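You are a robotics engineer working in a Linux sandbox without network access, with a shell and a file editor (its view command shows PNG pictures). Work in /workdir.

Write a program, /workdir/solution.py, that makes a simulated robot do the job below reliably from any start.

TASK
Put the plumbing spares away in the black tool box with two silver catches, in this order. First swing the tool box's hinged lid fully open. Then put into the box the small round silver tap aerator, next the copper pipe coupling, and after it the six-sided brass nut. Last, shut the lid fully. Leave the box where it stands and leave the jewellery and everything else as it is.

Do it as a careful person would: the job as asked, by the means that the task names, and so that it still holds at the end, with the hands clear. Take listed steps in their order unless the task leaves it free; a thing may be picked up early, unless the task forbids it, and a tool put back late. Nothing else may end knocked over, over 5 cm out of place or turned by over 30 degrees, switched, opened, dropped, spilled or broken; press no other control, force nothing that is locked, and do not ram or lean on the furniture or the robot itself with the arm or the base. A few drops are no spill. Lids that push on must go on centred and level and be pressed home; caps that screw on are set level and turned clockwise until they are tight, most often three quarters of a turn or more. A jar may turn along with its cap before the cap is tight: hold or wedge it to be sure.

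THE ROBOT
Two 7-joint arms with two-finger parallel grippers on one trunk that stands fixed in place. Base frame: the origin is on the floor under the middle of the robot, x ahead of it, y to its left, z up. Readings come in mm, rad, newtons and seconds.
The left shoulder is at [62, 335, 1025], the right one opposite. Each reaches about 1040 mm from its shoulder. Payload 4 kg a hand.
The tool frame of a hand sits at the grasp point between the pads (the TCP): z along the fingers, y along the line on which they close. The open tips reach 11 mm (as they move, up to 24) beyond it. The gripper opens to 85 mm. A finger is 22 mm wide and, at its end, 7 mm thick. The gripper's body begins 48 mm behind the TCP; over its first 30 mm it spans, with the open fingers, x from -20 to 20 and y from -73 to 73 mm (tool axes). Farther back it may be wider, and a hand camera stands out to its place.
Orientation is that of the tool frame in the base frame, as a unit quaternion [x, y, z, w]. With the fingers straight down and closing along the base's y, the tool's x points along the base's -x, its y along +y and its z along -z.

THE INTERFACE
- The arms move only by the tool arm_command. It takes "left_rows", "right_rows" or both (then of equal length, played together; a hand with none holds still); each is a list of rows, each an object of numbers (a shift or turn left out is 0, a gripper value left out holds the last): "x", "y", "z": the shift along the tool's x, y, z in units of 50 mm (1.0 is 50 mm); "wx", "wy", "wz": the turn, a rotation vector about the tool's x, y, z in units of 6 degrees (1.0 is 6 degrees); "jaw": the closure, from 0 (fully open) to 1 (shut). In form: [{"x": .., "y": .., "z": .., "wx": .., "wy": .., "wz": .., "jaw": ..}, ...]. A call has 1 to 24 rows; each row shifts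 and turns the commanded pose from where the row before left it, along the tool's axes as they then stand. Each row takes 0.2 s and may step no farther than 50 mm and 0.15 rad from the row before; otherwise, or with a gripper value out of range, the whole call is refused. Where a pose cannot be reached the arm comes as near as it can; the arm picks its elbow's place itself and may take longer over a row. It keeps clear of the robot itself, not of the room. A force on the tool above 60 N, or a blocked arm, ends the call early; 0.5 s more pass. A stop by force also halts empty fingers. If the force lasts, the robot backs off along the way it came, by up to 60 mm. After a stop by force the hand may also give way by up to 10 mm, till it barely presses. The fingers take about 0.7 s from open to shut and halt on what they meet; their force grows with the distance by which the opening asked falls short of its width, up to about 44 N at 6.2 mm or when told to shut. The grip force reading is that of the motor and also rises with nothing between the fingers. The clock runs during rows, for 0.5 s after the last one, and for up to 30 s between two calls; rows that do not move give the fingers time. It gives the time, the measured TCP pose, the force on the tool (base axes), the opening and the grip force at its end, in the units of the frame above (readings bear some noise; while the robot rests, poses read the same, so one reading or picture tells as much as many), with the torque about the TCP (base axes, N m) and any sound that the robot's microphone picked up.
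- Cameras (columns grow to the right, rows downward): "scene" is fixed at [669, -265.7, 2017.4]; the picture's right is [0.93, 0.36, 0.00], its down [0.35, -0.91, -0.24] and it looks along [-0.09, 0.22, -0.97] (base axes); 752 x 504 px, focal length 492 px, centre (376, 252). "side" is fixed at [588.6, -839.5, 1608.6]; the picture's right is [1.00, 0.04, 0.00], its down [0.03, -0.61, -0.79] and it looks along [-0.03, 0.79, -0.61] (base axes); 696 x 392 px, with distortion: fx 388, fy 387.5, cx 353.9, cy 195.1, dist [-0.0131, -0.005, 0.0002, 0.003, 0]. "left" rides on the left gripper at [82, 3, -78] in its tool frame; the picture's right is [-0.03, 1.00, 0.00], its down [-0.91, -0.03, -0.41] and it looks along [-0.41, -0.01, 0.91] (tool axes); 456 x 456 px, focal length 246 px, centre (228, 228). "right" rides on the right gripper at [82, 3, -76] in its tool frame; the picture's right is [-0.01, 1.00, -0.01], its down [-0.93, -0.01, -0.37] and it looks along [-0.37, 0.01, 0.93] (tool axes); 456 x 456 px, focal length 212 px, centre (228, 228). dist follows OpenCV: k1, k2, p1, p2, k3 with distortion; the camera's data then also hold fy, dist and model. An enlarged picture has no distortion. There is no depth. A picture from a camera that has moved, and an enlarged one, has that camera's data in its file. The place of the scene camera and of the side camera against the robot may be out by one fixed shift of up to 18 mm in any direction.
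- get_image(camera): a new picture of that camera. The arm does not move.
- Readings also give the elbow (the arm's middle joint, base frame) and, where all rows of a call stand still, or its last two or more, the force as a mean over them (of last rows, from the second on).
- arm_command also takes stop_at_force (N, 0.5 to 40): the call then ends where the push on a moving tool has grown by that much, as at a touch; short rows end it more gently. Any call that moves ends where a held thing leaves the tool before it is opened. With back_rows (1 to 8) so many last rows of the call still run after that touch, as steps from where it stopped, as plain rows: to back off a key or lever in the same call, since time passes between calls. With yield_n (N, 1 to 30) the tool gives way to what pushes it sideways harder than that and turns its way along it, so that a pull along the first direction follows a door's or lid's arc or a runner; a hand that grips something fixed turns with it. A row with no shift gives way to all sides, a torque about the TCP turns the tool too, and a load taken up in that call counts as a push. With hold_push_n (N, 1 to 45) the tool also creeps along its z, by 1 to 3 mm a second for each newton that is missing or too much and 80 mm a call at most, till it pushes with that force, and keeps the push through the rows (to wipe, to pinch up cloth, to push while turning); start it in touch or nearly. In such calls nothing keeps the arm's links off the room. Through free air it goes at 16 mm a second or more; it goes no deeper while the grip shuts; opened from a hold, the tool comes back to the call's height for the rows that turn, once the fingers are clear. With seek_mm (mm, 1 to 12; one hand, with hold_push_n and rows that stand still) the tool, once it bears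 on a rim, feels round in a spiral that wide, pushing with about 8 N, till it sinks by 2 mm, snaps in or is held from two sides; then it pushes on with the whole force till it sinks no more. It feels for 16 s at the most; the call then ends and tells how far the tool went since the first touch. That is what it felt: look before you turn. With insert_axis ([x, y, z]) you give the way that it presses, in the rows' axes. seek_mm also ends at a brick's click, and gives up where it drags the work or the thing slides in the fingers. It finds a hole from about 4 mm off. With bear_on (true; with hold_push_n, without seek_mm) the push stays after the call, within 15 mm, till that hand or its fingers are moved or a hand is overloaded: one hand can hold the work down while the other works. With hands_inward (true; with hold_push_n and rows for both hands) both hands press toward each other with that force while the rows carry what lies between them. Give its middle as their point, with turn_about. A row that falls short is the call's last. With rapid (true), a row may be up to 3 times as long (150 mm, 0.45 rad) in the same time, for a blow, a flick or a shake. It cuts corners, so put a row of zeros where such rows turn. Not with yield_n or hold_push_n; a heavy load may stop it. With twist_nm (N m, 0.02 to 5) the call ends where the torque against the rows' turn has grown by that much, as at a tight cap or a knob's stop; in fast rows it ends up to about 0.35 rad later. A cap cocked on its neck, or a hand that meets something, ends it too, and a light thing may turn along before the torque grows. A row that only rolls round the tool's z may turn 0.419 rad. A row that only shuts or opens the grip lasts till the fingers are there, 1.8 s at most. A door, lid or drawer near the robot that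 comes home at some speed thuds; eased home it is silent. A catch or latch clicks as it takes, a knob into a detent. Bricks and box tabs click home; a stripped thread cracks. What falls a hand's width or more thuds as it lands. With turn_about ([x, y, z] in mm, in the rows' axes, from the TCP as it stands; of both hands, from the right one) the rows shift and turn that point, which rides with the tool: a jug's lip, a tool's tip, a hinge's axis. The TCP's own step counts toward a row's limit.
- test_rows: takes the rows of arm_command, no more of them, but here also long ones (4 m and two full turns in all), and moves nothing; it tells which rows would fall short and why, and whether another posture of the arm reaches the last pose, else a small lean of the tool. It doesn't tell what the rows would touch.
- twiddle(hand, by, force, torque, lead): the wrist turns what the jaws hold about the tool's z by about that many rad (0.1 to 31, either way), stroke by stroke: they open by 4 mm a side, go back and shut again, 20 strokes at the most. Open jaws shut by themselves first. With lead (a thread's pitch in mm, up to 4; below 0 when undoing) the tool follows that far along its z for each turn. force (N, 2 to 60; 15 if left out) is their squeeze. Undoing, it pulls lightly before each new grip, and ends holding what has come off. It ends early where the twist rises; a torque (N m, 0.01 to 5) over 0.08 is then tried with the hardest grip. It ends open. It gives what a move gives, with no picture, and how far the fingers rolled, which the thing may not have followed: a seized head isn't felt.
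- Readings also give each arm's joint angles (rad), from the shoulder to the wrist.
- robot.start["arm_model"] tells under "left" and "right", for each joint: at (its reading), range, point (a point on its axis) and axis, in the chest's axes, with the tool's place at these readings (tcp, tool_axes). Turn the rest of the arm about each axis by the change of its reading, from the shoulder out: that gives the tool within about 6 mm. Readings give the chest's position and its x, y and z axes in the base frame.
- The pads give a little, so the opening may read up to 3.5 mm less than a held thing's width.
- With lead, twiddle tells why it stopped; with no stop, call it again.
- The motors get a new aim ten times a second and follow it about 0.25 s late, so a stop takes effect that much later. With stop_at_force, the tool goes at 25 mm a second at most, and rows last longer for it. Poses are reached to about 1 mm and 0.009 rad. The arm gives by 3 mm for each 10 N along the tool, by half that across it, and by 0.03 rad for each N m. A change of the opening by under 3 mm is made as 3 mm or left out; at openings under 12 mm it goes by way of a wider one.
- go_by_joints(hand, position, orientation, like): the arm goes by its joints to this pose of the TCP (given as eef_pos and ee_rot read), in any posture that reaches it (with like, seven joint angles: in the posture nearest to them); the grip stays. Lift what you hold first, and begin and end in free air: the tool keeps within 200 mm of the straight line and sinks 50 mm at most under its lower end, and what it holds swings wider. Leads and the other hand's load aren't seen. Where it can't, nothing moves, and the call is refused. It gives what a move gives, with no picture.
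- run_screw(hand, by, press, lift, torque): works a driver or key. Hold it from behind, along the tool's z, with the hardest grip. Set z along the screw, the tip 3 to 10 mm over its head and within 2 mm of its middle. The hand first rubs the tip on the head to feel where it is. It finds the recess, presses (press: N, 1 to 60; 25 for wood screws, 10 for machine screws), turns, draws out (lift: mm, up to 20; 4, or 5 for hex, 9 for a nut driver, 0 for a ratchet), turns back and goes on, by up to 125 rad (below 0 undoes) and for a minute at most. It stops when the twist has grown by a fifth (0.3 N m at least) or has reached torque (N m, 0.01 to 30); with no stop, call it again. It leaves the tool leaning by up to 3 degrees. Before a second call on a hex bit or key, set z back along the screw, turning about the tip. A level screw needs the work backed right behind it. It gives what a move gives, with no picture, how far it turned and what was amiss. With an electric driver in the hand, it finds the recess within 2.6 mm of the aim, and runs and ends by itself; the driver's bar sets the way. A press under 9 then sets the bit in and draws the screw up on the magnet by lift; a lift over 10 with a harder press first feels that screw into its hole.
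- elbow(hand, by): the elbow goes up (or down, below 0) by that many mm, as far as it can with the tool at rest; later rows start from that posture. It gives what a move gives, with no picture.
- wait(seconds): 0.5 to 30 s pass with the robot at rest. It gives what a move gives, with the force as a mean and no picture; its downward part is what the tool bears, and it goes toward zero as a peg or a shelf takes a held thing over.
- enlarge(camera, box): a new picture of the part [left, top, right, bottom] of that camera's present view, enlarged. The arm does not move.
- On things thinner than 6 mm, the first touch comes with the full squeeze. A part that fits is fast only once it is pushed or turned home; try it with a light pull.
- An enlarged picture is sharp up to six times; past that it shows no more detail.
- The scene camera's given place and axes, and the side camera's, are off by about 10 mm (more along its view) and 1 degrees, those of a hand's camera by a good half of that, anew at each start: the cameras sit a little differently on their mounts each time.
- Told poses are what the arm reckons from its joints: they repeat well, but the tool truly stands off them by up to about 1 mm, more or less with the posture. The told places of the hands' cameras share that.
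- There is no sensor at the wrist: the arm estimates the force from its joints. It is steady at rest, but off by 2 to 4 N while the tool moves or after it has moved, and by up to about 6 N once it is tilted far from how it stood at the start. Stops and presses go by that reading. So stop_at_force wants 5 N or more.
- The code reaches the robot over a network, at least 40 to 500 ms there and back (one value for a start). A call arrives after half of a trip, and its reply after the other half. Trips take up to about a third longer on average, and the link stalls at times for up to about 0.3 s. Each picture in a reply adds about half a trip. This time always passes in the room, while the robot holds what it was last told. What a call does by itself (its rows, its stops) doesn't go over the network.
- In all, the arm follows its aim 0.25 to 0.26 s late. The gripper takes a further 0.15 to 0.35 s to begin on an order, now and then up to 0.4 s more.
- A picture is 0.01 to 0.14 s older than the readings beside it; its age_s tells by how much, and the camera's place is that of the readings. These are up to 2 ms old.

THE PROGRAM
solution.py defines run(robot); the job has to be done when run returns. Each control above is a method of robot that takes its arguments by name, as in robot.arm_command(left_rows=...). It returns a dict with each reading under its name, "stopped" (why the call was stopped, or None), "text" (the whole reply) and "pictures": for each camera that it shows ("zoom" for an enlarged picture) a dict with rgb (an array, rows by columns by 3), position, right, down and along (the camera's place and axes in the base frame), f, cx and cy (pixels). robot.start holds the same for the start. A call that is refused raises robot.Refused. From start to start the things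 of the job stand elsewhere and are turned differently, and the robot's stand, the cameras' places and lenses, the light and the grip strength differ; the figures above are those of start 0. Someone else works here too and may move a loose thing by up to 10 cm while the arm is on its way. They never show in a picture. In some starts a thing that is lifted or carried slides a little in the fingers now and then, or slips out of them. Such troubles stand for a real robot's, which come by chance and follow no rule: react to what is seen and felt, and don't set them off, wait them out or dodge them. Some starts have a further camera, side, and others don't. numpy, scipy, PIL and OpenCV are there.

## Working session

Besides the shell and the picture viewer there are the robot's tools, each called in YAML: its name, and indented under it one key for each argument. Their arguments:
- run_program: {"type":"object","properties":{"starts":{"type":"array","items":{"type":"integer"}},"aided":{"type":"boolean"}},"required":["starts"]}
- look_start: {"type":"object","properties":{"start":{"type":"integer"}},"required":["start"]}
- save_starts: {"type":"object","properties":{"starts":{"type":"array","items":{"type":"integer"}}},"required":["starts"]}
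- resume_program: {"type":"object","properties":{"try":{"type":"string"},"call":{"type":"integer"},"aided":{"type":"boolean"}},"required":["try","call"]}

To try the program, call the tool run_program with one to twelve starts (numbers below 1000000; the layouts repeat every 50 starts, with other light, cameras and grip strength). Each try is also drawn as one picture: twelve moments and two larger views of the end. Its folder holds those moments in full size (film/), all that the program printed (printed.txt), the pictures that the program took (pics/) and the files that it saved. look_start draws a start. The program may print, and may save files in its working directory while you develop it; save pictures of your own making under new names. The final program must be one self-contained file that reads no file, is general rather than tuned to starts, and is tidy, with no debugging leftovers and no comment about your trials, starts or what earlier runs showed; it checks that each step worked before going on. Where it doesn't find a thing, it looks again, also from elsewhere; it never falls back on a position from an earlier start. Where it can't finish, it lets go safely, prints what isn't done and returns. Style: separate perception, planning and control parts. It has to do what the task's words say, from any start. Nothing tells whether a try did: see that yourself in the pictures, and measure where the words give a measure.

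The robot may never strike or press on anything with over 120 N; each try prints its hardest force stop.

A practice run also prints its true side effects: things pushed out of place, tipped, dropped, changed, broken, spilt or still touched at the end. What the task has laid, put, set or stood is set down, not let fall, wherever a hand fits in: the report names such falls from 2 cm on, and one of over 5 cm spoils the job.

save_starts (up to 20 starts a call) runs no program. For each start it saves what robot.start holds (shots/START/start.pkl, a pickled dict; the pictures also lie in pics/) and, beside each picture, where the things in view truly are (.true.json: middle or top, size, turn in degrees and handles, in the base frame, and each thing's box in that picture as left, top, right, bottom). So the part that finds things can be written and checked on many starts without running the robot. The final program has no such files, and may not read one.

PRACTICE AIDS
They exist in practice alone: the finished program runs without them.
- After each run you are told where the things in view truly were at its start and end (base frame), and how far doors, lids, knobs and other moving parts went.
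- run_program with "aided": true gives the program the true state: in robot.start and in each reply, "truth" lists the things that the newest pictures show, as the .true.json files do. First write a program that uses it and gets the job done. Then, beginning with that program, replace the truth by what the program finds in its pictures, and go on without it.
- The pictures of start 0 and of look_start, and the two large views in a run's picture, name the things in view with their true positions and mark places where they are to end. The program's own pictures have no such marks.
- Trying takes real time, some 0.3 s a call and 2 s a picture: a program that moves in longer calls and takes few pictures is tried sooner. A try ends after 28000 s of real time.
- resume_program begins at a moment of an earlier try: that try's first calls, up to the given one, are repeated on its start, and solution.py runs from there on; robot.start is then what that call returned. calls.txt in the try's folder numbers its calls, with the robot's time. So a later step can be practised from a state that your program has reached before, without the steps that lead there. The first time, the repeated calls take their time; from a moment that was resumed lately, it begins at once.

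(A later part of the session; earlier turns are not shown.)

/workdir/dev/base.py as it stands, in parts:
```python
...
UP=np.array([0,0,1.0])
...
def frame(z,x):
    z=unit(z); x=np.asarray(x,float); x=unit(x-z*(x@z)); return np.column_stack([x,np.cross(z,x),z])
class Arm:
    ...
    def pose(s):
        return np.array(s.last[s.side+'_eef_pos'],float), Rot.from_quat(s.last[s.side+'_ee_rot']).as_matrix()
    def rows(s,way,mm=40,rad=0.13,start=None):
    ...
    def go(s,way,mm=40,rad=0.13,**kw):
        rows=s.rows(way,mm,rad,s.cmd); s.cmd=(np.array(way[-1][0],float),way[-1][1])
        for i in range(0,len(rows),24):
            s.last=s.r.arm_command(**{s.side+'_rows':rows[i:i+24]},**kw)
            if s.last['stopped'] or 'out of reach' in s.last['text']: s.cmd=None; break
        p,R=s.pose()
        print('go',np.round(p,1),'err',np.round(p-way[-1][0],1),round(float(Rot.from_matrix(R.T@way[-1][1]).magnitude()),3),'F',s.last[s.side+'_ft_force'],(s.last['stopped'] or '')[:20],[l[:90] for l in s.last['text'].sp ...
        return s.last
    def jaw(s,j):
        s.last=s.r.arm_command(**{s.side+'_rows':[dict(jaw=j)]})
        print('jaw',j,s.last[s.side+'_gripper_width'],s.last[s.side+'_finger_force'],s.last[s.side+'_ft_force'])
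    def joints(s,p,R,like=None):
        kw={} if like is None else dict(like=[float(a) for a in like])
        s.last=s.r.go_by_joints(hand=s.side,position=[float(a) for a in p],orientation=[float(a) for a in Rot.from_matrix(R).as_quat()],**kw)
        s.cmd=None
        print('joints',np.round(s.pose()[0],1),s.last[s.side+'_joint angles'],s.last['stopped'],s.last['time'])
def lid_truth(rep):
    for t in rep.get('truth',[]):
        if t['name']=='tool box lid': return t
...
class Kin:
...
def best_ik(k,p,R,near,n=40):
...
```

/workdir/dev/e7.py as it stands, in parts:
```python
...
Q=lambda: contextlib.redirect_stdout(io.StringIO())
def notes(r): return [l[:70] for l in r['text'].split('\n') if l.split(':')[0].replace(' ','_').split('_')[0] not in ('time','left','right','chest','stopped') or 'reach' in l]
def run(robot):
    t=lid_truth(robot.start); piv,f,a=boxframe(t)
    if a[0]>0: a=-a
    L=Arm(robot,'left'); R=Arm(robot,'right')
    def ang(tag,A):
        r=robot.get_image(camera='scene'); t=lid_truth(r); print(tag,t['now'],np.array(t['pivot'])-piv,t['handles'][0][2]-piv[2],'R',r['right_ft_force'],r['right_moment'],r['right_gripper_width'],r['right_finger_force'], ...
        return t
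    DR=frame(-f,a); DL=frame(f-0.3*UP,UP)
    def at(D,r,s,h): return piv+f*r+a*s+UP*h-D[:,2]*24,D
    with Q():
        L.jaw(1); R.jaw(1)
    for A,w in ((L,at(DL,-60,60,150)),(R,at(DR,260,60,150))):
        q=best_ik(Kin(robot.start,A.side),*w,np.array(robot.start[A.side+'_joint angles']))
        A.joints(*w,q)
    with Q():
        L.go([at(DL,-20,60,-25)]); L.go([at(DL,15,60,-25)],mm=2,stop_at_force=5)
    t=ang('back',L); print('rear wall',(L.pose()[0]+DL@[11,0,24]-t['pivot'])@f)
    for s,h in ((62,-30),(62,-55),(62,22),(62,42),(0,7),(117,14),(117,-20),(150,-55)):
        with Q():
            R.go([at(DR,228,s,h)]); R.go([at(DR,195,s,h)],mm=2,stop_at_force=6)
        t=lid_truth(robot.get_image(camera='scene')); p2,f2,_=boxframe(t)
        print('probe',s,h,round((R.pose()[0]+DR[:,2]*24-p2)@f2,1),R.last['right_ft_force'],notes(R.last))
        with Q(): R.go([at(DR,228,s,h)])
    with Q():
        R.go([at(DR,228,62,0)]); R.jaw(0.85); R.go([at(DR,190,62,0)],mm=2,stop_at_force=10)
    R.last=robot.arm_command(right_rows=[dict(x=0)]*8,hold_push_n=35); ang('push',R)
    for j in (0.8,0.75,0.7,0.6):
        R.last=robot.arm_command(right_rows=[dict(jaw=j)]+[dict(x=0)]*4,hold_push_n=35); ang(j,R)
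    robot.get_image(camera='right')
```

run_program:
  starts: [6]
  aided: true

```text
start 6: the program crashed; ended at 29 s after 7 calls; force stops 0; side effects: none; picture: runs/012_start6/film.png
truly, at the start (base frame, mm): tool box lid middle [703.0, 101.0, 973.0], turned to -0.0 degrees (shut 0.0, open 105.0); scaled tap aerator middle [684.0, -215.0, 816.0], turned 62.0 degrees; copper coupling middle [771.0, -149.0, 816.0], turned 180.0 degrees; brass union nut middle [875.0, -377.0, 813.0], turned 64.0 degrees
truly, at the end (base frame, mm): tool box lid middle [703.0, 100.0, 973.0], turned to -0.0 degrees (shut 0.0, open 105.0); scaled tap aerator middle [684.0, -215.0, 816.0], turned 62.0 degrees; copper coupling middle [771.0, -149.0, 816.0], turned 180.0 degrees; brass union nut middle [875.0, -377.0, 813.0], turned 64.0 degrees; tool box middle [703.0, 101.0, 868.0], turned 4.0 degrees; tin of wax middle [872.0, 343.0, 844.0], turned -94.0 degrees; baby things chest top drawer middle [841.0, 205.0, 657.0], slid to -0.0 (shut 0.0, open 532.0); tin of wax middle [879.0, 443.0, 844.0], turned -94.0 degrees; UV steriliser door middle [916.0, -207.0, 893.0], turned to 0.0 degrees (shut 0.0, open 105.0); heated roller set switch middle [969.0, 182.0, 824.0], slid to -0.0 (shut 0.0, open 12.0); weekly pill box Monday lid middle [669.0, -328.0, 828.0], turned to -0.0 degrees (shut 0.0, open 110.0); wax warmer dial middle [960.0, 375.0, 846.0], turned to 0.0 degrees (shut 0.0, open 100.0); weekly pill box Tuesday lid middle [672.0, -354.0, 828.0], turned to -0.0 degrees (shut 0.0, open 110.0); weekly pill box Wednesday lid middle [675.0, -379.0, 828.0], turned to -0.0 degrees (shut 0.0, open 110.0); weekly pill box Thursday lid middle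 [678.0, -405.0, 833.0], turned to 13.3 degrees (shut 0.0, open 110.0); weekly pill box middle [679.0, -405.0, 816.0], turned -84.0 degrees
truly, parts that move: tool box lid turns from 0 (shut) to 105 (open) degrees: -0 at the start, -0 to -0 on the way, -0 at the end; wax warmer dial turns from 0 (shut) to 100 (open) degrees: 0 at the start, 0 to 0 on the way, 0 at the end; heated roller set switch slides from 0 (shut) to 12 (open) mm: -0 at the start, -0 to -0 on the way, -0 at the end; UV steriliser door turns from 0 (shut) to 105 (open) degrees: 0 at the start, 0 to 0 on the way, 0 at the end; weekly pill box Monday lid turns from 0 (shut) to 110 (open) degrees: -0 at the start, -0 to -0 on the way, -0 at the end; weekly pill box Tuesday lid turns from 0 (shut) to 110 (open) degrees: -0 at the start, -0 to -0 on the way, -0 at the end; weekly pill box Wednesday lid turns from 0 (shut) to 110 (open) degrees: -0 at the start, -0 to -0 on the way, -0 at the end; weekly pill box Thursday lid turns from 0 (shut) to 110 (open) degrees: 13.3 at the start, 13.3 to 13.3 on the way, 13.3 at the end
joints [ 629.1  285.5 1087.8] [-0.565, 0.869, -0.286, 1.134, -0.984, 1.642, 2.011] None 8.0
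joints [ 656.4  -81.1 1080.9] [-0.22, 1.03, -0.272, 1.121, -1.293, 1.574, -2.595] None 24.1
Traceback (most recent call last):
  File "solution.py", line 104, in run
    t=ang('back',L); print('rear wall',(L.pose()[0]+DL@[11,0,24]-t['pivot'])@f)
  File "solution.py", line 93, in ang
    r=robot.get_image(camera='scene'); t=lid_truth(r); print(tag,t['now'],np.array(t['pivot'])-piv,t['handles'][0][2]-piv[2],'R',r['right_ft_force'],r['right_moment'],r['right_gripper_width'],r['right_finger_force'],'L',r['left_ft_force'],notes(A.last))
                                                                                                                                 ~^^^^^^^^^^^^^^^^^^
KeyError: 'right_ft_force'
```

```bash
cd /workdir && sed -i "s/t=lid_truth(r); print(tag,t\['now'\]/t=lid_truth(r); r=A.last; print(tag,t['now']/" dev/e7.py && cat dev/base.py dev/e7.py > solution.py
```

```text
(no output)
```

run_program:
  starts: [6]
  aided: true

```text
start 6: the program ran to its end; ended at 107 s after 53 calls; force stops 0; side effects: tool box is still touched; tool box lid is still touched; picture: runs/013_start6/film.png
truly, at the start (base frame, mm): tool box lid middle [703.0, 101.0, 973.0], turned to -0.0 degrees (shut 0.0, open 105.0); scaled tap aerator middle [684.0, -215.0, 816.0], turned 62.0 degrees; copper coupling middle [771.0, -149.0, 816.0], turned 180.0 degrees; brass union nut middle [875.0, -377.0, 813.0], turned 64.0 degrees
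truly, at the end (base frame, mm): tool box lid middle [708.0, 124.0, 973.0], turned to -0.0 degrees (shut 0.0, open 105.0); scaled tap aerator middle [684.0, -215.0, 816.0], turned 62.0 degrees; copper coupling middle [771.0, -149.0, 816.0], turned 180.0 degrees; brass union nut middle [875.0, -377.0, 813.0], turned 64.0 degrees; tool box middle [708.0, 125.0, 868.0], turned 4.0 degrees; tin of wax middle [872.0, 343.0, 844.0], turned -94.0 degrees; tin of wax middle [879.0, 443.0, 844.0], turned -94.0 degrees; baby things chest top drawer middle [841.0, 205.0, 657.0], slid to -0.0 (shut 0.0, open 532.0); UV steriliser door middle [916.0, -207.0, 893.0], turned to 0.0 degrees (shut 0.0, open 105.0); weekly pill box Monday lid middle [667.0, -326.0, 828.0], turned to -0.0 degrees (shut 0.0, open 110.0); heated roller set switch middle [969.0, 182.0, 824.0], slid to -0.0 (shut 0.0, open 12.0); wax warmer dial middle [960.0, 375.0, 846.0], turned to 0.0 degrees (shut 0.0, open 100.0); weekly pill box Tuesday lid middle [670.0, -351.0, 828.0], turned to -0.0 degrees (shut 0.0, open 110.0); weekly pill box Wednesday lid middle [673.0, -377.0, 828.0], turned to -0.0 degrees (shut 0.0, open 110.0); heated roller set lid middle [1044.0, 101.0, 917.0], turned to -0.0 degrees (shut 0.0, open 100.0); weekly pill box Thursday lid middle [677.0, -403.0, 833.0], turned to 13.2 degrees (shut 0.0, open 110.0)
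truly, parts that move: tool box lid turns from 0 (shut) to 105 (open) degrees: -0 at the start, -0 to -0 on the way, -0 at the end; wax warmer dial turns from 0 (shut) to 100 (open) degrees: 0 at the start, 0 to 0 on the way, 0 at the end; heated roller set switch slides from 0 (shut) to 12 (open) mm: -0 at the start, -0 to -0 on the way, -0 at the end; UV steriliser door turns from 0 (shut) to 105 (open) degrees: 0 at the start, 0 to 0 on the way, 0 at the end; weekly pill box Monday lid turns from 0 (shut) to 110 (open) degrees: -0 at the start, -0 to -0 on the way, -0 at the end; weekly pill box Tuesday lid turns from 0 (shut) to 110 (open) degrees: -0 at the start, -0 to -0 on the way, -0 at the end; weekly pill box Wednesday lid turns from 0 (shut) to 110 (open) degrees: -0 at the start, -0 to -0 on the way, -0 at the end; weekly pill box Thursday lid turns from 0 (shut) to 110 (open) degrees: 13.3 at the start, 13.2 to 13.3 on the way, 13.2 at the end
joints [ 628.4  285.6 1087.9] [-0.565, 0.864, -0.281, 1.141, -0.988, 1.642, 2.021] None 8.0
joints [ 656.1  -80.8 1081.1] [-0.218, 1.028, -0.267, 1.121, -1.295, 1.574, -2.594] None 24.1
back -0.0 [0. 0. 0.] 6.0 R [0.1, -0.2, 0.9] [-0.16, 0.08, -0.04] 0.0 21.9 L [1.1, -0.8, 3.2] []
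rear wall 2.965532506092062
probe 62 -30 209.1 [0.9, -3.0, 0.3] []
probe 62 -55 207.6 [-0.2, -2.4, 0.3] ['the right forearm leant on something, up to 17 N']
probe 62 22 207.9 [0.6, -3.6, 0.1] []
probe 62 42 205.3 [0.9, -4.0, -0.5] []
probe 0 7 216.2 [0.9, -3.0, 0.4] []
probe 117 14 208.8 [0.5, -1.1, -0.3] []
probe 117 -20 209.0 [0.7, -3.8, -0.6] []
probe 150 -55 208.7 [-0.6, -1.6, 0.9] []
push -0.0 [ 6. 21.  0.] 6.0 R [-2.1, -29.7, -0.9] [0.02, 0.09, 0.02] 9.6 5.3 L [0.3, 21.1, 2.4] []
0.8 -0.0 [ 6. 21.  0.] 6.0 R [0.0, -29.4, 0.2] [-0.11, 0.02, 0.28] 14.7 1.5 L [0.2, 21.1, 2.4] []
0.75 -0.0 [ 6. 21.  0.] 6.0 R [-0.1, -28.0, -0.7] [-0.1, 0.0, 0.12] 20.3 3.6 L [0.3, 20.9, 2.5] []
0.7 -0.0 [ 6. 24.  0.] 6.0 R [-0.5, -33.8, 0.6] [-0.28, 0.11, 0.12] 28.8 8.1 L [-0.5, 24.0, 1.9] []
0.6 -0.0 [ 6. 24.  0.] 6.0 R [3.7, -26.1, -0.3] [-0.09, -0.04, 0.12] 42.9 9.8 L [-0.8, 24.2, 2.0] []
```

```bash
cd /workdir && python3 - <<'E'
s=open('dev/e7.py').read()
s=s[:s.index("    DR=frame")]+'''    b=np.radians(-8)
    DR=frame(-f*np.cos(b)-UP*np.sin(b),a); DL=frame(f-0.3*UP,UP)
    def at(D,r,s,h): return piv+f*r+a*s+UP*h-D[:,2]*24,D
    with Q():
        L.jaw(1); R.jaw(0.85)
    for A,w in ((L,at(DL,-60,20,150)),(R,at(DR,260,20,150))):
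        q=best_ik(Kin(robot.start,A.side),*w,np.array(robot.start[A.side+'_joint angles']))
        A.joints(*w,q)
    with Q():
        L.go([at(DL,-20,20,-15)]); L.go([at(DL,0,20,-15)],mm=4)
        R.go([at(DR,228,20,-12)]); R.go([at(DR,208,20,-12)],mm=3)
    ang('touch',R)
    R.last=robot.arm_command(right_rows=[dict(x=0)]*8,hold_push_n=35); ang('push',R)
    for j in (0.81,0.77,0.73,0.69,0.65,0.6,0.5):
        R.last=robot.arm_command(right_rows=[dict(jaw=j)]+[dict(x=0)]*4,hold_push_n=35); ang(j,R); print(np.round(R.pose()[0]+DR[:,2]*24-piv,1))
    robot.get_image(camera='right')
'''
open('dev/e8.py','w').write(s)
E
cat dev/base.py dev/e8.py > solution.py
```

```text
(no output)
```

run_program:
  starts: [4]
  aided: true

```text
start 4: the program crashed; ended at 8 s after 4 calls; force stops 0; side effects: none; picture: runs/014_start4/film.png
truly, at the start (base frame, mm): tool box lid middle [695.0, 172.0, 979.0], turned to -0.0 degrees (shut 0.0, open 105.0); scaled tap aerator middle [744.0, -352.0, 822.0], turned 5.0 degrees; copper coupling middle [756.0, -22.0, 822.0], turned -39.0 degrees; brass union nut middle [543.0, -115.0, 819.0], turned -101.0 degrees
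truly, at the end (base frame, mm): tool box lid middle [695.0, 172.0, 979.0], turned to -0.0 degrees (shut 0.0, open 105.0); scaled tap aerator middle [744.0, -352.0, 822.0], turned 5.0 degrees; copper coupling middle [756.0, -22.0, 822.0], turned -39.0 degrees; brass union nut middle [543.0, -115.0, 819.0], turned -101.0 degrees; tin of wax middle [832.0, 425.0, 850.0], turned -92.0 degrees; tool box middle [695.0, 173.0, 874.0], turned 4.0 degrees; tin of wax middle [835.0, 525.0, 850.0], turned -92.0 degrees; wax warmer dial middle [918.0, 459.0, 852.0], turned to 0.0 degrees (shut 0.0, open 100.0); heated roller set switch middle [934.0, 267.0, 830.0], slid to -0.0 (shut 0.0, open 12.0); heated roller set lid middle [1012.0, 188.0, 923.0], turned to -0.0 degrees (shut 0.0, open 100.0); wax warmer middle [1016.0, 476.0, 862.0], turned -80.0 degrees
truly, parts that move: tool box lid turns from 0 (shut) to 105 (open) degrees: -0 at the start, -0 to -0 on the way, -0 at the end; wax warmer dial turns from 0 (shut) to 100 (open) degrees: 0 at the start, 0 to 0 on the way, 0 at the end; heated roller set switch slides from 0 (shut) to 12 (open) mm: -0 at the start, -0 to -0 on the way, -0 at the end; heated roller set lid turns from 0 (shut) to 100 (open) degrees: -0 at the start, -0 to -0 on the way, -0 at the end
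joints [ 662.9  361.1 1093.5] [-0.745, 1.152, -0.881, 0.714, -0.483, 1.691, 1.689] None 7.7
Traceback (most recent call last):
  File "solution.py", line 102, in run
    A.joints(*w,q)
    ~~~~~~~~^^^^^^
  File "solution.py", line 38, in joints
    s.last=s.r.go_by_joints(hand=s.side,position=[float(a) for a in p],orientation=[float(a) for a in Rot.from_matrix(R).as_quat()],**kw)
           ~~~~~~~~~~~~~~~~^^^^^^^^^^^^^^^^^^^^^^^^^^^^^^^^^^^^^^^^^^^^^^^^^^^^^^^^^^^^^^^^^^^^^^^^^^^^^^^^^^^^^^^^^^^^^^^^^^^^^^^^^^^^^^
Refused: it found no way there; nothing moved
```

run_program:
  starts: [6]
  aided: true

```text
start 6: the program crashed; ended at 8 s after 4 calls; force stops 0; side effects: none; picture: runs/015_start6/film.png
truly, at the start (base frame, mm): tool box lid middle [703.0, 101.0, 973.0], turned to -0.0 degrees (shut 0.0, open 105.0); scaled tap aerator middle [684.0, -215.0, 816.0], turned 62.0 degrees; copper coupling middle [771.0, -149.0, 816.0], turned 180.0 degrees; brass union nut middle [875.0, -377.0, 813.0], turned 64.0 degrees
truly, at the end (base frame, mm): tool box lid middle [703.0, 101.0, 973.0], turned to -0.0 degrees (shut 0.0, open 105.0); scaled tap aerator middle [684.0, -215.0, 816.0], turned 62.0 degrees; copper coupling middle [771.0, -149.0, 816.0], turned 180.0 degrees; brass union nut middle [875.0, -377.0, 813.0], turned 64.0 degrees; tool box middle [703.0, 102.0, 868.0], turned 4.0 degrees; tin of wax middle [872.0, 343.0, 844.0], turned -94.0 degrees; tin of wax middle [879.0, 443.0, 844.0], turned -94.0 degrees; wax warmer dial middle [960.0, 375.0, 846.0], turned to 0.0 degrees (shut 0.0, open 100.0); heated roller set switch middle [969.0, 182.0, 824.0], slid to -0.0 (shut 0.0, open 12.0)
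truly, parts that move: tool box lid turns from 0 (shut) to 105 (open) degrees: -0 at the start, -0 to -0 on the way, -0 at the end; wax warmer dial turns from 0 (shut) to 100 (open) degrees: 0 at the start, 0 to 0 on the way, 0 at the end; heated roller set switch slides from 0 (shut) to 12 (open) mm: -0 at the start, -0 to -0 on the way, -0 at the end
joints [ 668.9  288.7 1087.2] [-0.562, 0.979, -0.394, 0.932, -0.909, 1.635, 1.887] None 7.7
Traceback (most recent call last):
  File "solution.py", line 102, in run
    A.joints(*w,q)
    ~~~~~~~~^^^^^^
  File "solution.py", line 38, in joints
    s.last=s.r.go_by_joints(hand=s.side,position=[float(a) for a in p],orientation=[float(a) for a in Rot.from_matrix(R).as_quat()],**kw)
           ~~~~~~~~~~~~~~~~^^^^^^^^^^^^^^^^^^^^^^^^^^^^^^^^^^^^^^^^^^^^^^^^^^^^^^^^^^^^^^^^^^^^^^^^^^^^^^^^^^^^^^^^^^^^^^^^^^^^^^^^^^^^^^
Refused: it found no way there; nothing moved
```

```bash
cd /workdir && sed -i 's/(R,at(DR,260,20,150))/(R,at(frame(-f,a),260,60,150))/; s/R.go(\[at(DR,228,20,-12)\]);/R.go([at(frame(-f,a),240,20,-12),at(DR,228,20,-12)]);/; s/radians(-8)/radians(-5)/' dev/e8.py && cat dev/base.py dev/e8.py > solution.py
```

```text
(no output)
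```

run_program:
  starts: [6]
  aided: true

```text
start 6: the program ran to its end; ended at 67 s after 26 calls; force stops 0; side effects: tool box is still touched; tool box lid is still touched; picture: runs/016_start6/film.png
truly, at the start (base frame, mm): tool box lid middle [703.0, 101.0, 973.0], turned to -0.0 degrees (shut 0.0, open 105.0); scaled tap aerator middle [684.0, -215.0, 816.0], turned 62.0 degrees; copper coupling middle [771.0, -149.0, 816.0], turned 180.0 degrees; brass union nut middle [875.0, -377.0, 813.0], turned 64.0 degrees
truly, at the end (base frame, mm): tool box lid middle [707.0, 121.0, 973.0], turned to -0.0 degrees (shut 0.0, open 105.0); scaled tap aerator middle [684.0, -215.0, 816.0], turned 62.0 degrees; copper coupling middle [771.0, -149.0, 816.0], turned 180.0 degrees; brass union nut middle [875.0, -377.0, 813.0], turned 64.0 degrees; tool box middle [707.0, 122.0, 868.0], turned 5.0 degrees; tin of wax middle [872.0, 343.0, 844.0], turned -94.0 degrees; tin of wax middle [879.0, 443.0, 844.0], turned -94.0 degrees; baby things chest top drawer middle [841.0, 205.0, 657.0], slid to -0.0 (shut 0.0, open 532.0); heated roller set switch middle [969.0, 182.0, 824.0], slid to -0.0 (shut 0.0, open 12.0); wax warmer dial middle [960.0, 375.0, 846.0], turned to 0.0 degrees (shut 0.0, open 100.0); UV steriliser door middle [916.0, -207.0, 893.0], turned to 0.0 degrees (shut 0.0, open 105.0); heated roller set lid middle [1044.0, 101.0, 917.0], turned to -0.0 degrees (shut 0.0, open 100.0); heated roller set middle [1046.0, 101.0, 837.0], turned -98.0 degrees; weekly pill box Monday lid middle [669.0, -328.0, 828.0], turned to -0.0 degrees (shut 0.0, open 110.0); heated roller middle [1070.0, 21.0, 888.0], turned -4.0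 degrees; heated roller middle [1077.0, 71.0, 888.0], turned -4.0 degrees
truly, parts that move: tool box lid turns from 0 (shut) to 105 (open) degrees: -0 at the start, -0 to -0 on the way, -0 at the end; wax warmer dial turns from 0 (shut) to 100 (open) degrees: 0 at the start, 0 to 0 on the way, 0 at the end; heated roller set switch slides from 0 (shut) to 12 (open) mm: -0 at the start, -0 to -0 on the way, -0 at the end; UV steriliser door turns from 0 (shut) to 105 (open) degrees: 0 at the start, 0 to 0 on the way, 0 at the end; weekly pill box Monday lid turns from 0 (shut) to 110 (open) degrees: -0 at the start, -0 to -0 on the way, -0 at the end; weekly pill box Tuesday lid turns from 0 (shut) to 110 (open) degrees: -0 at the start, -0 to -0 on the way, -0 at the end; weekly pill box Wednesday lid turns from 0 (shut) to 110 (open) degrees: -0 at the start, -0 to -0 on the way, -0 at the end; weekly pill box Thursday lid turns from 0 (shut) to 110 (open) degrees: 13.3 at the start, 13.3 to 13.3 on the way, 13.3 at the end
joints [ 669.1  288.5 1087.7] [-0.559, 0.979, -0.393, 0.927, -0.909, 1.639, 1.89] None 7.7
joints [ 656.5  -80.8 1080.5] [-0.22, 1.037, -0.274, 1.112, -1.295, 1.58, -2.594] None 23.8
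touch -0.0 [0. 0. 0.] 6.0 R [0.1, -6.1, 0.3] [-0.42, 0.06, -0.11] 13.1 0.1 L [-1.8, 2.0, 1.4] []
push -0.0 [ 3. 18.  0.] 6.0 R [0.9, -28.2, -2.8] [-0.43, -0.07, 0.31] 13.6 2.0 L [-1.5, 21.2, 4.5] []
0.81 -0.0 [ 3. 21.  0.] 6.0 R [-0.1, -31.8, -0.6] [-0.2, -0.13, 0.21] 16.0 7.4 L [-1.4, 27.3, 4.3] []
[  -1.4 -189.4  -14.4]
0.77 -0.0 [ 4. 22.  0.] 6.0 R [1.6, -33.3, -0.3] [-0.08, -0.28, 0.44] 17.3 2.3 L [-1.6, 28.2, 4.2] []
[  -0.6 -187.6  -14.1]
0.73 -0.0 [ 4. 24.  0.] 6.0 R [3.4, -35.3, -0.5] [-0.19, -0.13, 0.41] 22.1 3.3 L [-0.8, 30.5, 4.6] []
[  -0.3 -186.3  -15.4]
0.69 -0.0 [ 4. 24.  0.] 6.0 R [2.6, -35.6, -1.3] [0.02, -0.01, 0.28] 30.4 9.9 L [-0.8, 31.5, 4.4] []
[  -0.5 -183.1  -14.2]
0.65 -0.0 [ 2. 14.  0.] 6.0 R [0.7, -20.1, -0.3] [-0.24, 0.2, -0.01] 87.2 0.0 L [-4.2, 20.3, 1.4] []
[  -5.  -160.1   -7.7]
0.6 -0.0 [ 3. 21.  0.] 6.0 R [0.4, -35.3, 0.5] [-0.69, 0.02, 0.02] 86.7 0.1 L [-3.3, 26.9, 3.7] []
[  -1.5 -152.5   -7.6]
0.5 -0.0 [ 3. 21.  0.] 6.0 R [0.0, -35.5, 0.6] [-0.69, 0.04, 0.03] 86.7 0.0 L [-3.4, 26.8, 3.6] []
[  -1.5 -152.5   -7.6]
```

```bash
cd /workdir && python3 - <<'E'
s=open('dev/e7.py').read()
s=s[:s.index("    DR=frame")]+'''    DR=frame(-f,UP); DL=frame(f*0.36-UP+np.array([0.15,0,0]),[-1,0,0])
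    def at(D,r,s,h): return piv+f*r+a*s+UP*h-D[:,2]*24,D
    with Q():
        L.jaw(1); R.jaw(1)
    L.go([(np.array([450,250,1150]),DL),at(DL,20,20,80)])
    w=at(DR,260,40,150)
    q=best_ik(Kin(robot.start,'right'),*w,np.array(robot.start['right_joint angles']))
    R.joints(*w,q)
    with Q():
        R.go([at(DR,240,20,-14),at(DR,225,20,-14)]); R.go([at(DR,210,20,-14)],mm=3)
        L.go([at(DL,22,20,58)],mm=5)
    ang('touch',L)
    L.last=robot.arm_command(left_rows=[dict(x=0)]*8,hold_push_n=45,bear_on=True); ang('push',L); print(np.round(L.pose()[0]+DL[:,2]*24-piv,1))
    for h in (-10,-7,-5,-3,-1,1,3,5,7,10,14):
        with Q(): R.go([at(DR,210,20,h)])
        t=ang(h,R); print(np.round(R.pose()[0]+DR[:,2]*24-piv,1))
        if t['now']>1: break
    robot.get_image(camera='right')
'''
s=s.replace("r['right_moment'],r['right_gripper_width'],r['right_finger_force'],","")
open('dev/e9.py','w').write(s)
E
cat dev/base.py dev/e9.py > solution.py
```

```text
(no output)
```

run_program:
  starts: [6]
  aided: true

```text
start 6: the program ran to its end; ended at 41 s after 33 calls; force stops 0; side effects: tool box lid is still touched; picture: runs/017_start6/film.png
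truly, at the start (base frame, mm): tool box lid middle [703.0, 101.0, 973.0], turned to -0.0 degrees (shut 0.0, open 105.0); scaled tap aerator middle [684.0, -215.0, 816.0], turned 62.0 degrees; copper coupling middle [771.0, -149.0, 816.0], turned 180.0 degrees; brass union nut middle [875.0, -377.0, 813.0], turned 64.0 degrees
truly, at the end (base frame, mm): tool box lid middle [704.0, 100.0, 973.0], turned to 0.1 degrees (shut 0.0, open 105.0); scaled tap aerator middle [684.0, -215.0, 816.0], turned 62.0 degrees; copper coupling middle [771.0, -149.0, 816.0], turned 180.0 degrees; brass union nut middle [875.0, -377.0, 813.0], turned 64.0 degrees; tool box middle [704.0, 101.0, 868.0], turned 4.0 degrees; UV steriliser door middle [916.0, -207.0, 893.0], turned to 0.0 degrees (shut 0.0, open 105.0); tin of wax middle [872.0, 343.0, 844.0], turned -94.0 degrees; weekly pill box Monday lid middle [669.0, -328.0, 828.0], turned to -0.0 degrees (shut 0.0, open 110.0); weekly pill box Tuesday lid middle [672.0, -354.0, 828.0], turned to -0.0 degrees (shut 0.0, open 110.0); heated roller set switch middle [969.0, 182.0, 824.0], slid to -0.0 (shut 0.0, open 12.0); weekly pill box Wednesday lid middle [675.0, -379.0, 828.0], turned to -0.0 degrees (shut 0.0, open 110.0); tin of wax middle [879.0, 443.0, 844.0], turned -94.0 degrees; heated roller set lid middle [1044.0, 101.0, 917.0], turned to -0.0 degrees (shut 0.0, open 100.0); wax warmer dial middle [960.0, 375.0, 846.0], turned to 0.0 degrees (shut 0.0, open 100.0); heated roller middle [1070.0, 21.0, 888.0], turned -4.0 degrees; baby things chest top drawer middle [841.0, 205.0, 657.0], slid to -0.0 (shut 0.0, open 532.0)
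truly, parts that move: tool box lid turns from 0 (shut) to 105 (open) degrees: -0 at the start, -0 to 0.1 on the way, 0.1 at the end; heated roller set switch slides from 0 (shut) to 12 (open) mm: -0 at the start, -0 to -0 on the way, -0 at the end; wax warmer dial turns from 0 (shut) to 100 (open) degrees: 0 at the start, 0 to 0 on the way, 0 at the end; heated roller set lid turns from 0 (shut) to 100 (open) degrees: -0 at the start, -0 to -0 on the way, -0 at the end; baby things chest top drawer slides from 0 (shut) to 532 (open) mm: -0 at the start, -0 to -0 on the way, -0 at the end; UV steriliser door turns from 0 (shut) to 105 (open) degrees: 0 at the start, 0 to 0 on the way, 0 at the end; weekly pill box Monday lid turns from 0 (shut) to 110 (open) degrees: -0 at the start, -0 to -0 on the way, -0 at the end; weekly pill box Tuesday lid turns from 0 (shut) to 110 (open) degrees: -0 at the start, -0 to -0 on the way, -0 at the end
go [ 672.7  193.2 1034.2] err [ 0.1 -0.4  0.9] 0.005 F [0.7, 0.7, -1.9]  []
joints [ 676.4  -79.3 1080.8] [-0.237, 1.091, -0.36, 1.005, -1.225, 1.545, 2.039] None 15.1
touch -0.0 [0. 0. 0.] 6.0 R [-0.7, -1.3, 0.4] L [-0.2, 1.2, 0.1] []
push -0.0 [0. 0. 0.] 6.0 R [0.7, -0.7, 0.6] L [-14.4, 14.6, 40.7] []
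[-14.8 -27.8  56.9]
-10 -0.0 [0. 0. 0.] 6.0 R [0.8, -0.1, 0.0] L [-14.6, 14.7, 41.0] []
[  -4.6 -211.3  -10. ]
-7 0.0 [0. 0. 0.] 6.0 R [2.0, -0.7, -5.1] L [-14.2, 14.1, 40.4] []
[  -4.2 -211.7   -8.7]
-5 0.1 [0. 0. 0.] 6.0 R [2.9, -2.0, -10.2] L [-13.3, 13.8, 40.5] []
[  -3.9 -212.1   -8.4]
-3 0.1 [0. 0. 0.] 6.0 R [3.2, -1.9, -11.5] L [-13.4, 13.9, 40.7] []
[  -3.9 -212.1   -8.3]
-1 0.1 [0. 0. 0.] 6.0 R [4.1, -1.7, -11.9] L [-13.3, 14.0, 40.6] []
[  -3.9 -212.1   -8.3]
1 0.1 [0. 0. 0.] 6.0 R [4.5, -1.5, -12.3] L [-13.3, 13.9, 40.5] []
[  -4.  -212.1   -8.3]
3 0.1 [ 1. -1.  0.] 6.0 R [3.2, -3.1, -13.2] L [-13.1, 11.9, 39.5] []
[  -3.9 -212.4   -8.4]
5 0.1 [ 1. -1.  0.] 6.0 R [3.6, -2.5, -13.0] L [-13.2, 11.8, 39.5] []
[  -3.9 -212.4   -8.5]
7 0.1 [ 1. -1.  0.] 6.0 R [4.2, -2.3, -12.9] L [-13.2, 11.8, 39.6] []
[  -3.9 -212.4   -8.5]
10 0.1 [ 1. -1.  0.] 6.0 R [5.3, -2.4, -12.9] L [-13.1, 11.8, 39.5] []
[  -4.  -212.4   -8.5]
14 0.1 [ 1. -1.  0.] 6.0 R [6.3, -2.0, -12.8] L [-13.1, 11.8, 39.5] []
[  -4.1 -212.4   -8.6]
```

```bash
cd /workdir && python3 - <<'E'
s=open('dev/e7.py').read()
s=s[:s.index("    DR=frame")]+'''    DR=frame(-f,UP); DL=frame(f-0.3*UP,UP)
    def at(D,r,s,h,tip=24): return piv+f*r+a*s+UP*h-D[:,2]*tip,D
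    def both(wl,wr):
        l=L.rows([wl],1e3,1,L.cmd)[0]; r=R.rows([wr],1e3,1,R.cmd)[0]; L.cmd=wl; R.cmd=wr
        L.last=R.last=robot.arm_command(left_rows=[{k:v/4 for k,v in l.items()}]*4,right_rows=[{k:v/4 for k,v in r.items()}]*4)
        print('   dL',np.round(L.pose()[0]-wl[0],1),'dR',np.round(R.pose()[0]-wr[0],1),np.round(Rot.from_matrix(wr[1].T@R.pose()[1]).as_rotvec(),3),R.last['stopped'])
    with Q():
        L.jaw(1); R.jaw(0.45)
    for A,w in ((L,at(DL,-60,60,150)),(R,at(DR,260,40,150))):
        q=best_ik(Kin(robot.start,A.side),*w,np.array(robot.start[A.side+'_joint angles']))
        with Q(): A.joints(*w,q)
    D=frame(-f-0.03*a,UP)
    with Q():
        L.go([at(DL,-20,70,-15)]); L.go([at(DL,0,70,-15)],mm=4)
        R.go([at(DR,240,45,-13),at(D,225,45,-13,22)]); R.go([at(D,210,45,-13,22)],mm=3)
    for d in (4,8,11):
        both(at(DL,1+d,70,-15),at(D,209.5-d,45,-13,22)); ang(d,R)
    c=piv+f*209+a*72-13*UP; p0,R0=R.cmd; ax=np.cross(-a,UP)
    for th in (0.08,0.12,0.16,0.2,0.25,0.3,0.4):
        T=Rot.from_rotvec(ax*th).as_matrix()
        both(L.cmd,(c+T@(p0-c),T@R0)); t=ang(th,R)
    robot.get_image(camera='right')
'''
open('dev/e10.py','w').write(s)
E
cat dev/base.py dev/e10.py > solution.py
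```

```text
(no output)
```

run_program:
  starts: [6]
  aided: true

```text
start 6: the program ran to its end; ended at 39 s after 29 calls; force stops 0; side effects: tool box is still touched; tool box lid is still touched; picture: runs/018_start6/film.png
truly, at the start (base frame, mm): tool box lid middle [703.0, 101.0, 973.0], turned to -0.0 degrees (shut 0.0, open 105.0); scaled tap aerator middle [684.0, -215.0, 816.0], turned 62.0 degrees; copper coupling middle [771.0, -149.0, 816.0], turned 180.0 degrees; brass union nut middle [875.0, -377.0, 813.0], turned 64.0 degrees
truly, at the end (base frame, mm): tool box lid middle [704.0, 102.0, 979.0], turned to 0.1 degrees (shut 0.0, open 105.0); scaled tap aerator middle [684.0, -215.0, 816.0], turned 62.0 degrees; copper coupling middle [771.0, -149.0, 816.0], turned 180.0 degrees; brass union nut middle [875.0, -377.0, 813.0], turned 64.0 degrees; tool box middle [704.0, 98.0, 873.0], turned 4.0 degrees; tin of wax middle [872.0, 343.0, 844.0], turned -94.0 degrees; UV steriliser door middle [916.0, -207.0, 893.0], turned to 0.0 degrees (shut 0.0, open 105.0); weekly pill box Monday lid middle [669.0, -328.0, 828.0], turned to -0.0 degrees (shut 0.0, open 110.0); weekly pill box Tuesday lid middle [672.0, -354.0, 828.0], turned to -0.0 degrees (shut 0.0, open 110.0); baby things chest top drawer middle [841.0, 205.0, 657.0], slid to -0.0 (shut 0.0, open 532.0); tin of wax middle [879.0, 443.0, 844.0], turned -94.0 degrees; heated roller set switch middle [969.0, 182.0, 824.0], slid to -0.0 (shut 0.0, open 12.0); weekly pill box Wednesday lid middle [675.0, -379.0, 828.0], turned to -0.0 degrees (shut 0.0, open 110.0); wax warmer dial middle [960.0, 375.0, 846.0], turned to 0.0 degrees (shut 0.0,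 open 100.0); weekly pill box Thursday lid middle [678.0, -405.0, 833.0], turned to 13.3 degrees (shut 0.0, open 110.0); weekly pill box middle [679.0, -405.0, 816.0], turned -84.0 degrees
truly, parts that move: tool box lid turns from 0 (shut) to 105 (open) degrees: -0 at the start, -0 to 0.1 on the way, 0.1 at the end; wax warmer dial turns from 0 (shut) to 100 (open) degrees: 0 at the start, 0 to 0 on the way, 0 at the end; heated roller set switch slides from 0 (shut) to 12 (open) mm: -0 at the start, -0 to -0 on the way, -0 at the end; UV steriliser door turns from 0 (shut) to 105 (open) degrees: 0 at the start, 0 to 0 on the way, 0 at the end; weekly pill box Monday lid turns from 0 (shut) to 110 (open) degrees: -0 at the start, -0 to -0 on the way, -0 at the end; weekly pill box Tuesday lid turns from 0 (shut) to 110 (open) degrees: -0 at the start, -0 to -0 on the way, -0 at the end; weekly pill box Wednesday lid turns from 0 (shut) to 110 (open) degrees: -0 at the start, -0 to -0 on the way, -0 at the end; weekly pill box Thursday lid turns from 0 (shut) to 110 (open) degrees: 13.3 at the start, 13.3 to 13.3 on the way, 13.3 at the end
   dL [-1.2  5.9  0.2] dR [ 0.4 -4.5 -0.2] [-0.001  0.     0.   ] None
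4 -0.0 [0. 0. 0.] 6.0 R [0.4, -8.3, 0.1] [-0.19, -0.04, 0.22] 47.7 1.4 L [-2.3, 11.2, 1.2] []
   dL [-1.5  9.9  0.2] dR [ 1.  -8.4 -0.3] [0.001 0.    0.   ] None
8 -0.0 [0. 0. 0.] 6.0 R [0.0, -12.6, 0.5] [-0.15, 0.0, 0.38] 48.0 2.3 L [-3.3, 16.0, 1.7] []
   dL [-0.2 12.8  0.2] dR [  1.7 -11.3  -0.2] [0.003 0.    0.   ] None
11 -0.0 [1. 0. 0.] 6.0 R [-1.4, -16.7, 1.4] [-0.16, 0.03, 0.42] 48.8 3.3 L [-3.1, 20.1, 3.5] []
   dL [ 0.3 12.5  0.2] dR [  1.  -10.6  -0.7] [ 0.007  0.    -0.002] None
0.08 -0.0 [2. 0. 0.] 6.0 R [-3.5, -17.5, 1.4] [-0.11, 0.03, 0.23] 49.6 4.9 L [-2.7, 18.3, 2.9] []
   dL [ 1.3 12.2  0.2] dR [  1.8 -12.   -2.1] [0.006 0.007 0.038] stopped in row 1 (right hand): the held thing left the tool; the commanded pose is now the measured one
0.12 -0.0 [3. 0. 0.] 6.0 R [1.1, -3.4, 1.1] [-0.25, 0.16, 0.01] 43.2 0.0 L [-1.8, 1.2, 1.9] []
   dL [ 1.4 12.3  0.2] dR [  1.5 -11.9  -3.2] [ 0.011 -0.001  0.046] None
0.16 -0.0 [3. 0. 0.] 6.0 R [-0.1, -4.1, 0.2] [-0.35, 0.24, -0.05] 46.7 0.0 L [-1.4, 0.6, 1.8] []
   dL [ 1.5 12.4  0. ] dR [  1.2 -11.5  -5.4] [0.006 0.002 0.045] None
0.2 0.0 [3. 0. 0.] 6.0 R [2.7, -1.7, -4.7] [-0.48, 0.15, 0.04] 47.2 1.2 L [-1.4, 0.7, 1.8] []
   dL [ 1.7 13.4  0.2] dR [  1.4 -10.7  -3.6] [ 0.003 -0.002  0.047] None
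0.25 0.1 [3. 1. 0.] 10.0 R [1.4, -1.4, -8.0] [-0.52, 0.21, 0.09] 46.4 0.1 L [-2.2, 2.4, 2.2] []
   dL [ 1.3 12.8 -0.1] dR [  1.8 -11.4  -3.8] [0.003 0.002 0.047] None
0.3 0.1 [ 2.  0. -1.] 12.0 R [0.6, -2.5, -8.4] [-0.34, 0.19, -0.07] 46.4 0.0 L [-1.6, 1.9, 2.5] []
   dL [ 1.4 13.  -0.1] dR [  1.5 -11.5  -3.4] [ 0.001 -0.005  0.049] None
0.4 0.1 [ 2.  0. -1.] 17.0 R [0.4, -1.0, -10.3] [-0.25, 0.12, -0.23] 46.4 0.1 L [-1.4, 1.9, 2.2] []
```

```bash
cd /workdir && python3 - <<'E'
s=open('dev/e10.py').read()
s=s[:s.index("    with Q():\n        L.jaw(1)")]+'''    with Q():
        L.jaw(1)
    for A,w in ((L,at(DL,-60,60,150)),(R,at(DR,260,40,150))):
        q=best_ik(Kin(robot.start,A.side),*w,np.array(robot.start[A.side+'_joint angles']))
        with Q(): A.joints(*w,q)
    D=frame(-f-0.05*a,UP)
    with Q():
        L.go([at(DL,-20,95,-15)]); L.go([at(DL,0,95,-15)],mm=4)
        R.go([at(DR,240,56,-12),at(D,225,56,-12,11)]); R.go([at(D,212,56,-12,11)],mm=3)
    for d in (8,16,24):
        both(at(DL,d,95,-15),at(D,211-d,56,-12,11)); ang(d,R)
    c=piv+f*209+a*102-12*UP; p0,R0=R.cmd; ax=np.cross(-a,UP)
    for th in (0.04,0.08,0.12,0.16,0.2,0.25,0.3):
        T=Rot.from_rotvec(ax*th).as_matrix()
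        both(L.cmd,(c+T@(p0-c)-UP*th*20,T@R0)); t=ang(th,R)
    robot.get_image(camera='right')
'''
open('dev/e11.py','w').write(s)
E
cat dev/base.py dev/e11.py > solution.py
```

```text
(no output)
```

run_program:
  starts: [6]
  aided: true

```text
start 6: the program ran to its end; ended at 38 s after 28 calls; force stops 0; side effects: tool box is still touched; tool box lid is still touched; picture: runs/019_start6/film.png
truly, at the start (base frame, mm): tool box lid middle [703.0, 101.0, 973.0], turned to -0.0 degrees (shut 0.0, open 105.0); scaled tap aerator middle [684.0, -215.0, 816.0], turned 62.0 degrees; copper coupling middle [771.0, -149.0, 816.0], turned 180.0 degrees; brass union nut middle [875.0, -377.0, 813.0], turned 64.0 degrees
truly, at the end (base frame, mm): tool box lid middle [714.0, 105.0, 980.0], turned to 3.4 degrees (shut 0.0, open 105.0); scaled tap aerator middle [684.0, -215.0, 816.0], turned 62.0 degrees; copper coupling middle [771.0, -149.0, 816.0], turned 180.0 degrees; brass union nut middle [875.0, -377.0, 813.0], turned 64.0 degrees; tool box middle [714.0, 103.0, 868.0], turned 7.0 degrees; tin of wax middle [872.0, 343.0, 844.0], turned -94.0 degrees; UV steriliser door middle [916.0, -207.0, 893.0], turned to 0.0 degrees (shut 0.0, open 105.0); weekly pill box Monday lid middle [669.0, -328.0, 828.0], turned to -0.0 degrees (shut 0.0, open 110.0); weekly pill box Tuesday lid middle [672.0, -354.0, 828.0], turned to -0.0 degrees (shut 0.0, open 110.0); baby things chest top drawer middle [841.0, 205.0, 657.0], slid to -0.0 (shut 0.0, open 532.0); tin of wax middle [879.0, 443.0, 844.0], turned -94.0 degrees; weekly pill box Wednesday lid middle [675.0, -379.0, 828.0], turned to -0.0 degrees (shut 0.0, open 110.0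); heated roller set switch middle [969.0, 182.0, 824.0], slid to -0.0 (shut 0.0, open 12.0); wax warmer dial middle [960.0, 375.0, 846.0], turned to 0.0 degrees (shut 0.0, open 100.0); weekly pill box Thursday lid middle [678.0, -405.0, 833.0], turned to 13.3 degrees (shut 0.0, open 110.0); heated roller set lid middle [1044.0, 101.0, 917.0], turned to -0.0 degrees (shut 0.0, open 100.0)
truly, parts that move: tool box lid turns from 0 (shut) to 105 (open) degrees: -0 at the start, -0 to 3.4 on the way, 3.4 at the end; wax warmer dial turns from 0 (shut) to 100 (open) degrees: 0 at the start, 0 to 0 on the way, 0 at the end; heated roller set switch slides from 0 (shut) to 12 (open) mm: -0 at the start, -0 to -0 on the way, -0 at the end; UV steriliser door turns from 0 (shut) to 105 (open) degrees: 0 at the start, 0 to 0 on the way, 0 at the end; weekly pill box Monday lid turns from 0 (shut) to 110 (open) degrees: -0 at the start, -0 to -0 on the way, -0 at the end; weekly pill box Tuesday lid turns from 0 (shut) to 110 (open) degrees: -0 at the start, -0 to -0 on the way, -0 at the end; weekly pill box Wednesday lid turns from 0 (shut) to 110 (open) degrees: -0 at the start, -0 to -0 on the way, -0 at the end; weekly pill box Thursday lid turns from 0 (shut) to 110 (open) degrees: 13.3 at the start, 13.3 to 13.3 on the way, 13.3 at the end
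   dL [-0.2  8.5 -0.5] dR [ 1.  -8.8  0. ] [ 0.013 -0.002  0.   ] None
8 -0.0 [0. 0. 0.] 6.0 R [-2.3, -13.0, 0.4] [-0.08, -0.2, 0.6] 85.6 0.6 L [-3.6, 15.6, 4.5] []
   dL [ 1.8 15.7 -0.3] dR [  2.2 -15.3  -0.1] [ 0.02   0.001 -0.001] None
16 -0.0 [3. 0. 0.] 6.0 R [-2.1, -23.8, 1.3] [0.04, -0.14, 1.15] 86.7 1.9 L [-3.7, 24.1, 4.4] []
   dL [ 3.6 22.8 -0.6] dR [  2.8 -22.8  -0.2] [ 0.026 -0.001  0.003] None
24 -0.0 [6. 0. 0.] 6.0 R [-3.5, -34.2, 3.3] [0.16, -0.01, 1.44] 85.6 0.1 L [-1.4, 32.9, 5.7] []
   dL [ 4.2 22.6 -0.3] dR [  3.  -22.7  -0.1] [0.014 0.003 0.009] None
0.04 -0.0 [6. 0. 0.] 6.0 R [-4.5, -34.6, 3.2] [0.12, 0.19, 1.01] 85.1 0.0 L [-0.4, 30.6, 5.3] []
   dL [ 4.4 22.6 -0.3] dR [  3.9 -22.5  -1.3] [0.011 0.002 0.026] None
0.08 0.1 [7. 1. 0.] 6.0 R [-3.6, -34.5, 3.4] [0.07, 0.55, 0.98] 85.1 0.0 L [-0.2, 29.6, 5.7] []
   dL [ 4.5 22.2 -0.4] dR [  5.  -22.4  -3.3] [ 0.008 -0.008  0.031] None
0.12 0.1 [7. 1. 0.] 6.0 R [-1.0, -31.3, -0.1] [-0.17, 0.71, 0.74] 84.8 0.1 L [-0.3, 29.2, 5.8] []
   dL [ 4.4 22.4 -0.4] dR [  5.6 -22.4  -4.7] [ 0.001 -0.005  0.038] None
0.16 0.4 [6. 1. 0.] 7.0 R [1.2, -30.8, -0.8] [-0.3, 0.93, 0.66] 84.8 0.1 L [-0.5, 29.0, 5.3] []
   dL [ 4.3 21.9 -0.4] dR [  6.8 -22.7  -4.7] [ 0.    -0.007  0.01 ] None
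0.2 2.3 [6. 1. 0.] 15.0 R [0.3, -30.9, -3.0] [-0.1, 0.12, 0.46] 84.5 0.0 L [1.0, 27.9, 6.3] []
   dL [ 4.  21.1 -0.5] dR [  6.7 -22.4  -4.6] [-0.01  -0.009  0.013] None
0.25 2.7 [6. 1. 0.] 16.0 R [1.2, -30.2, -3.9] [-0.02, 0.2, 0.27] 84.0 0.0 L [0.7, 27.5, 5.9] []
   dL [ 4.  21.  -0.5] dR [  7.6 -22.3  -4.2] [-0.009 -0.014  0.011] None
0.3 3.4 [6. 1. 0.] 19.0 R [3.3, -29.9, -2.6] [-0.18, 0.25, 0.32] 84.0 0.1 L [0.6, 27.6, 6.0] []
```

```bash
cd /workdir && sed -n 12,15p runs/019_start6/calls.txt; python3 - <<'E'
s=open('dev/e7.py').read()
s=s[:s.index("def run")]+'''def run(robot):
    R=Arm(robot,'right'); R.last=robot.wait(seconds=0.5)
    def step(d,n=2,rv=(0,0,0)):
        M=R.pose()[1]; l=M.T@np.array(d,float)/50/n; w=M.T@np.array(rv,float)/n/np.radians(6)
        R.last=r=robot.arm_command(right_rows=[dict(x=l[0],y=l[1],z=l[2],wx=w[0],wy=w[1],wz=w[2])]*n+[dict(x=0)]*3)
        t=lid_truth(robot.get_image(camera='scene'))
        print(np.round(d,1),t['now'],t['pivot'],np.round(R.pose()[0],1),r['right_mean force'],r['right_moment'],r['left_mean force'],notes(r),r['stopped'] or '')
    if MODE==0:
        for i in range(7): step([0,0,-5])
    else:
        for i in range(3): step([0,0.5+i,10])
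        step([0,-45,0],6); step([0,0,0],10); step([0,0,0],20)
'''
open('dev/e12.py','w').write(s)
E
(cat dev/base.py dev/e12.py; echo MODE=0) > solution.py
```

```text
12 23.2 s arm_command
13 23.4 s get_image
14 25.1 s arm_command
15 25.5 s get_image
```

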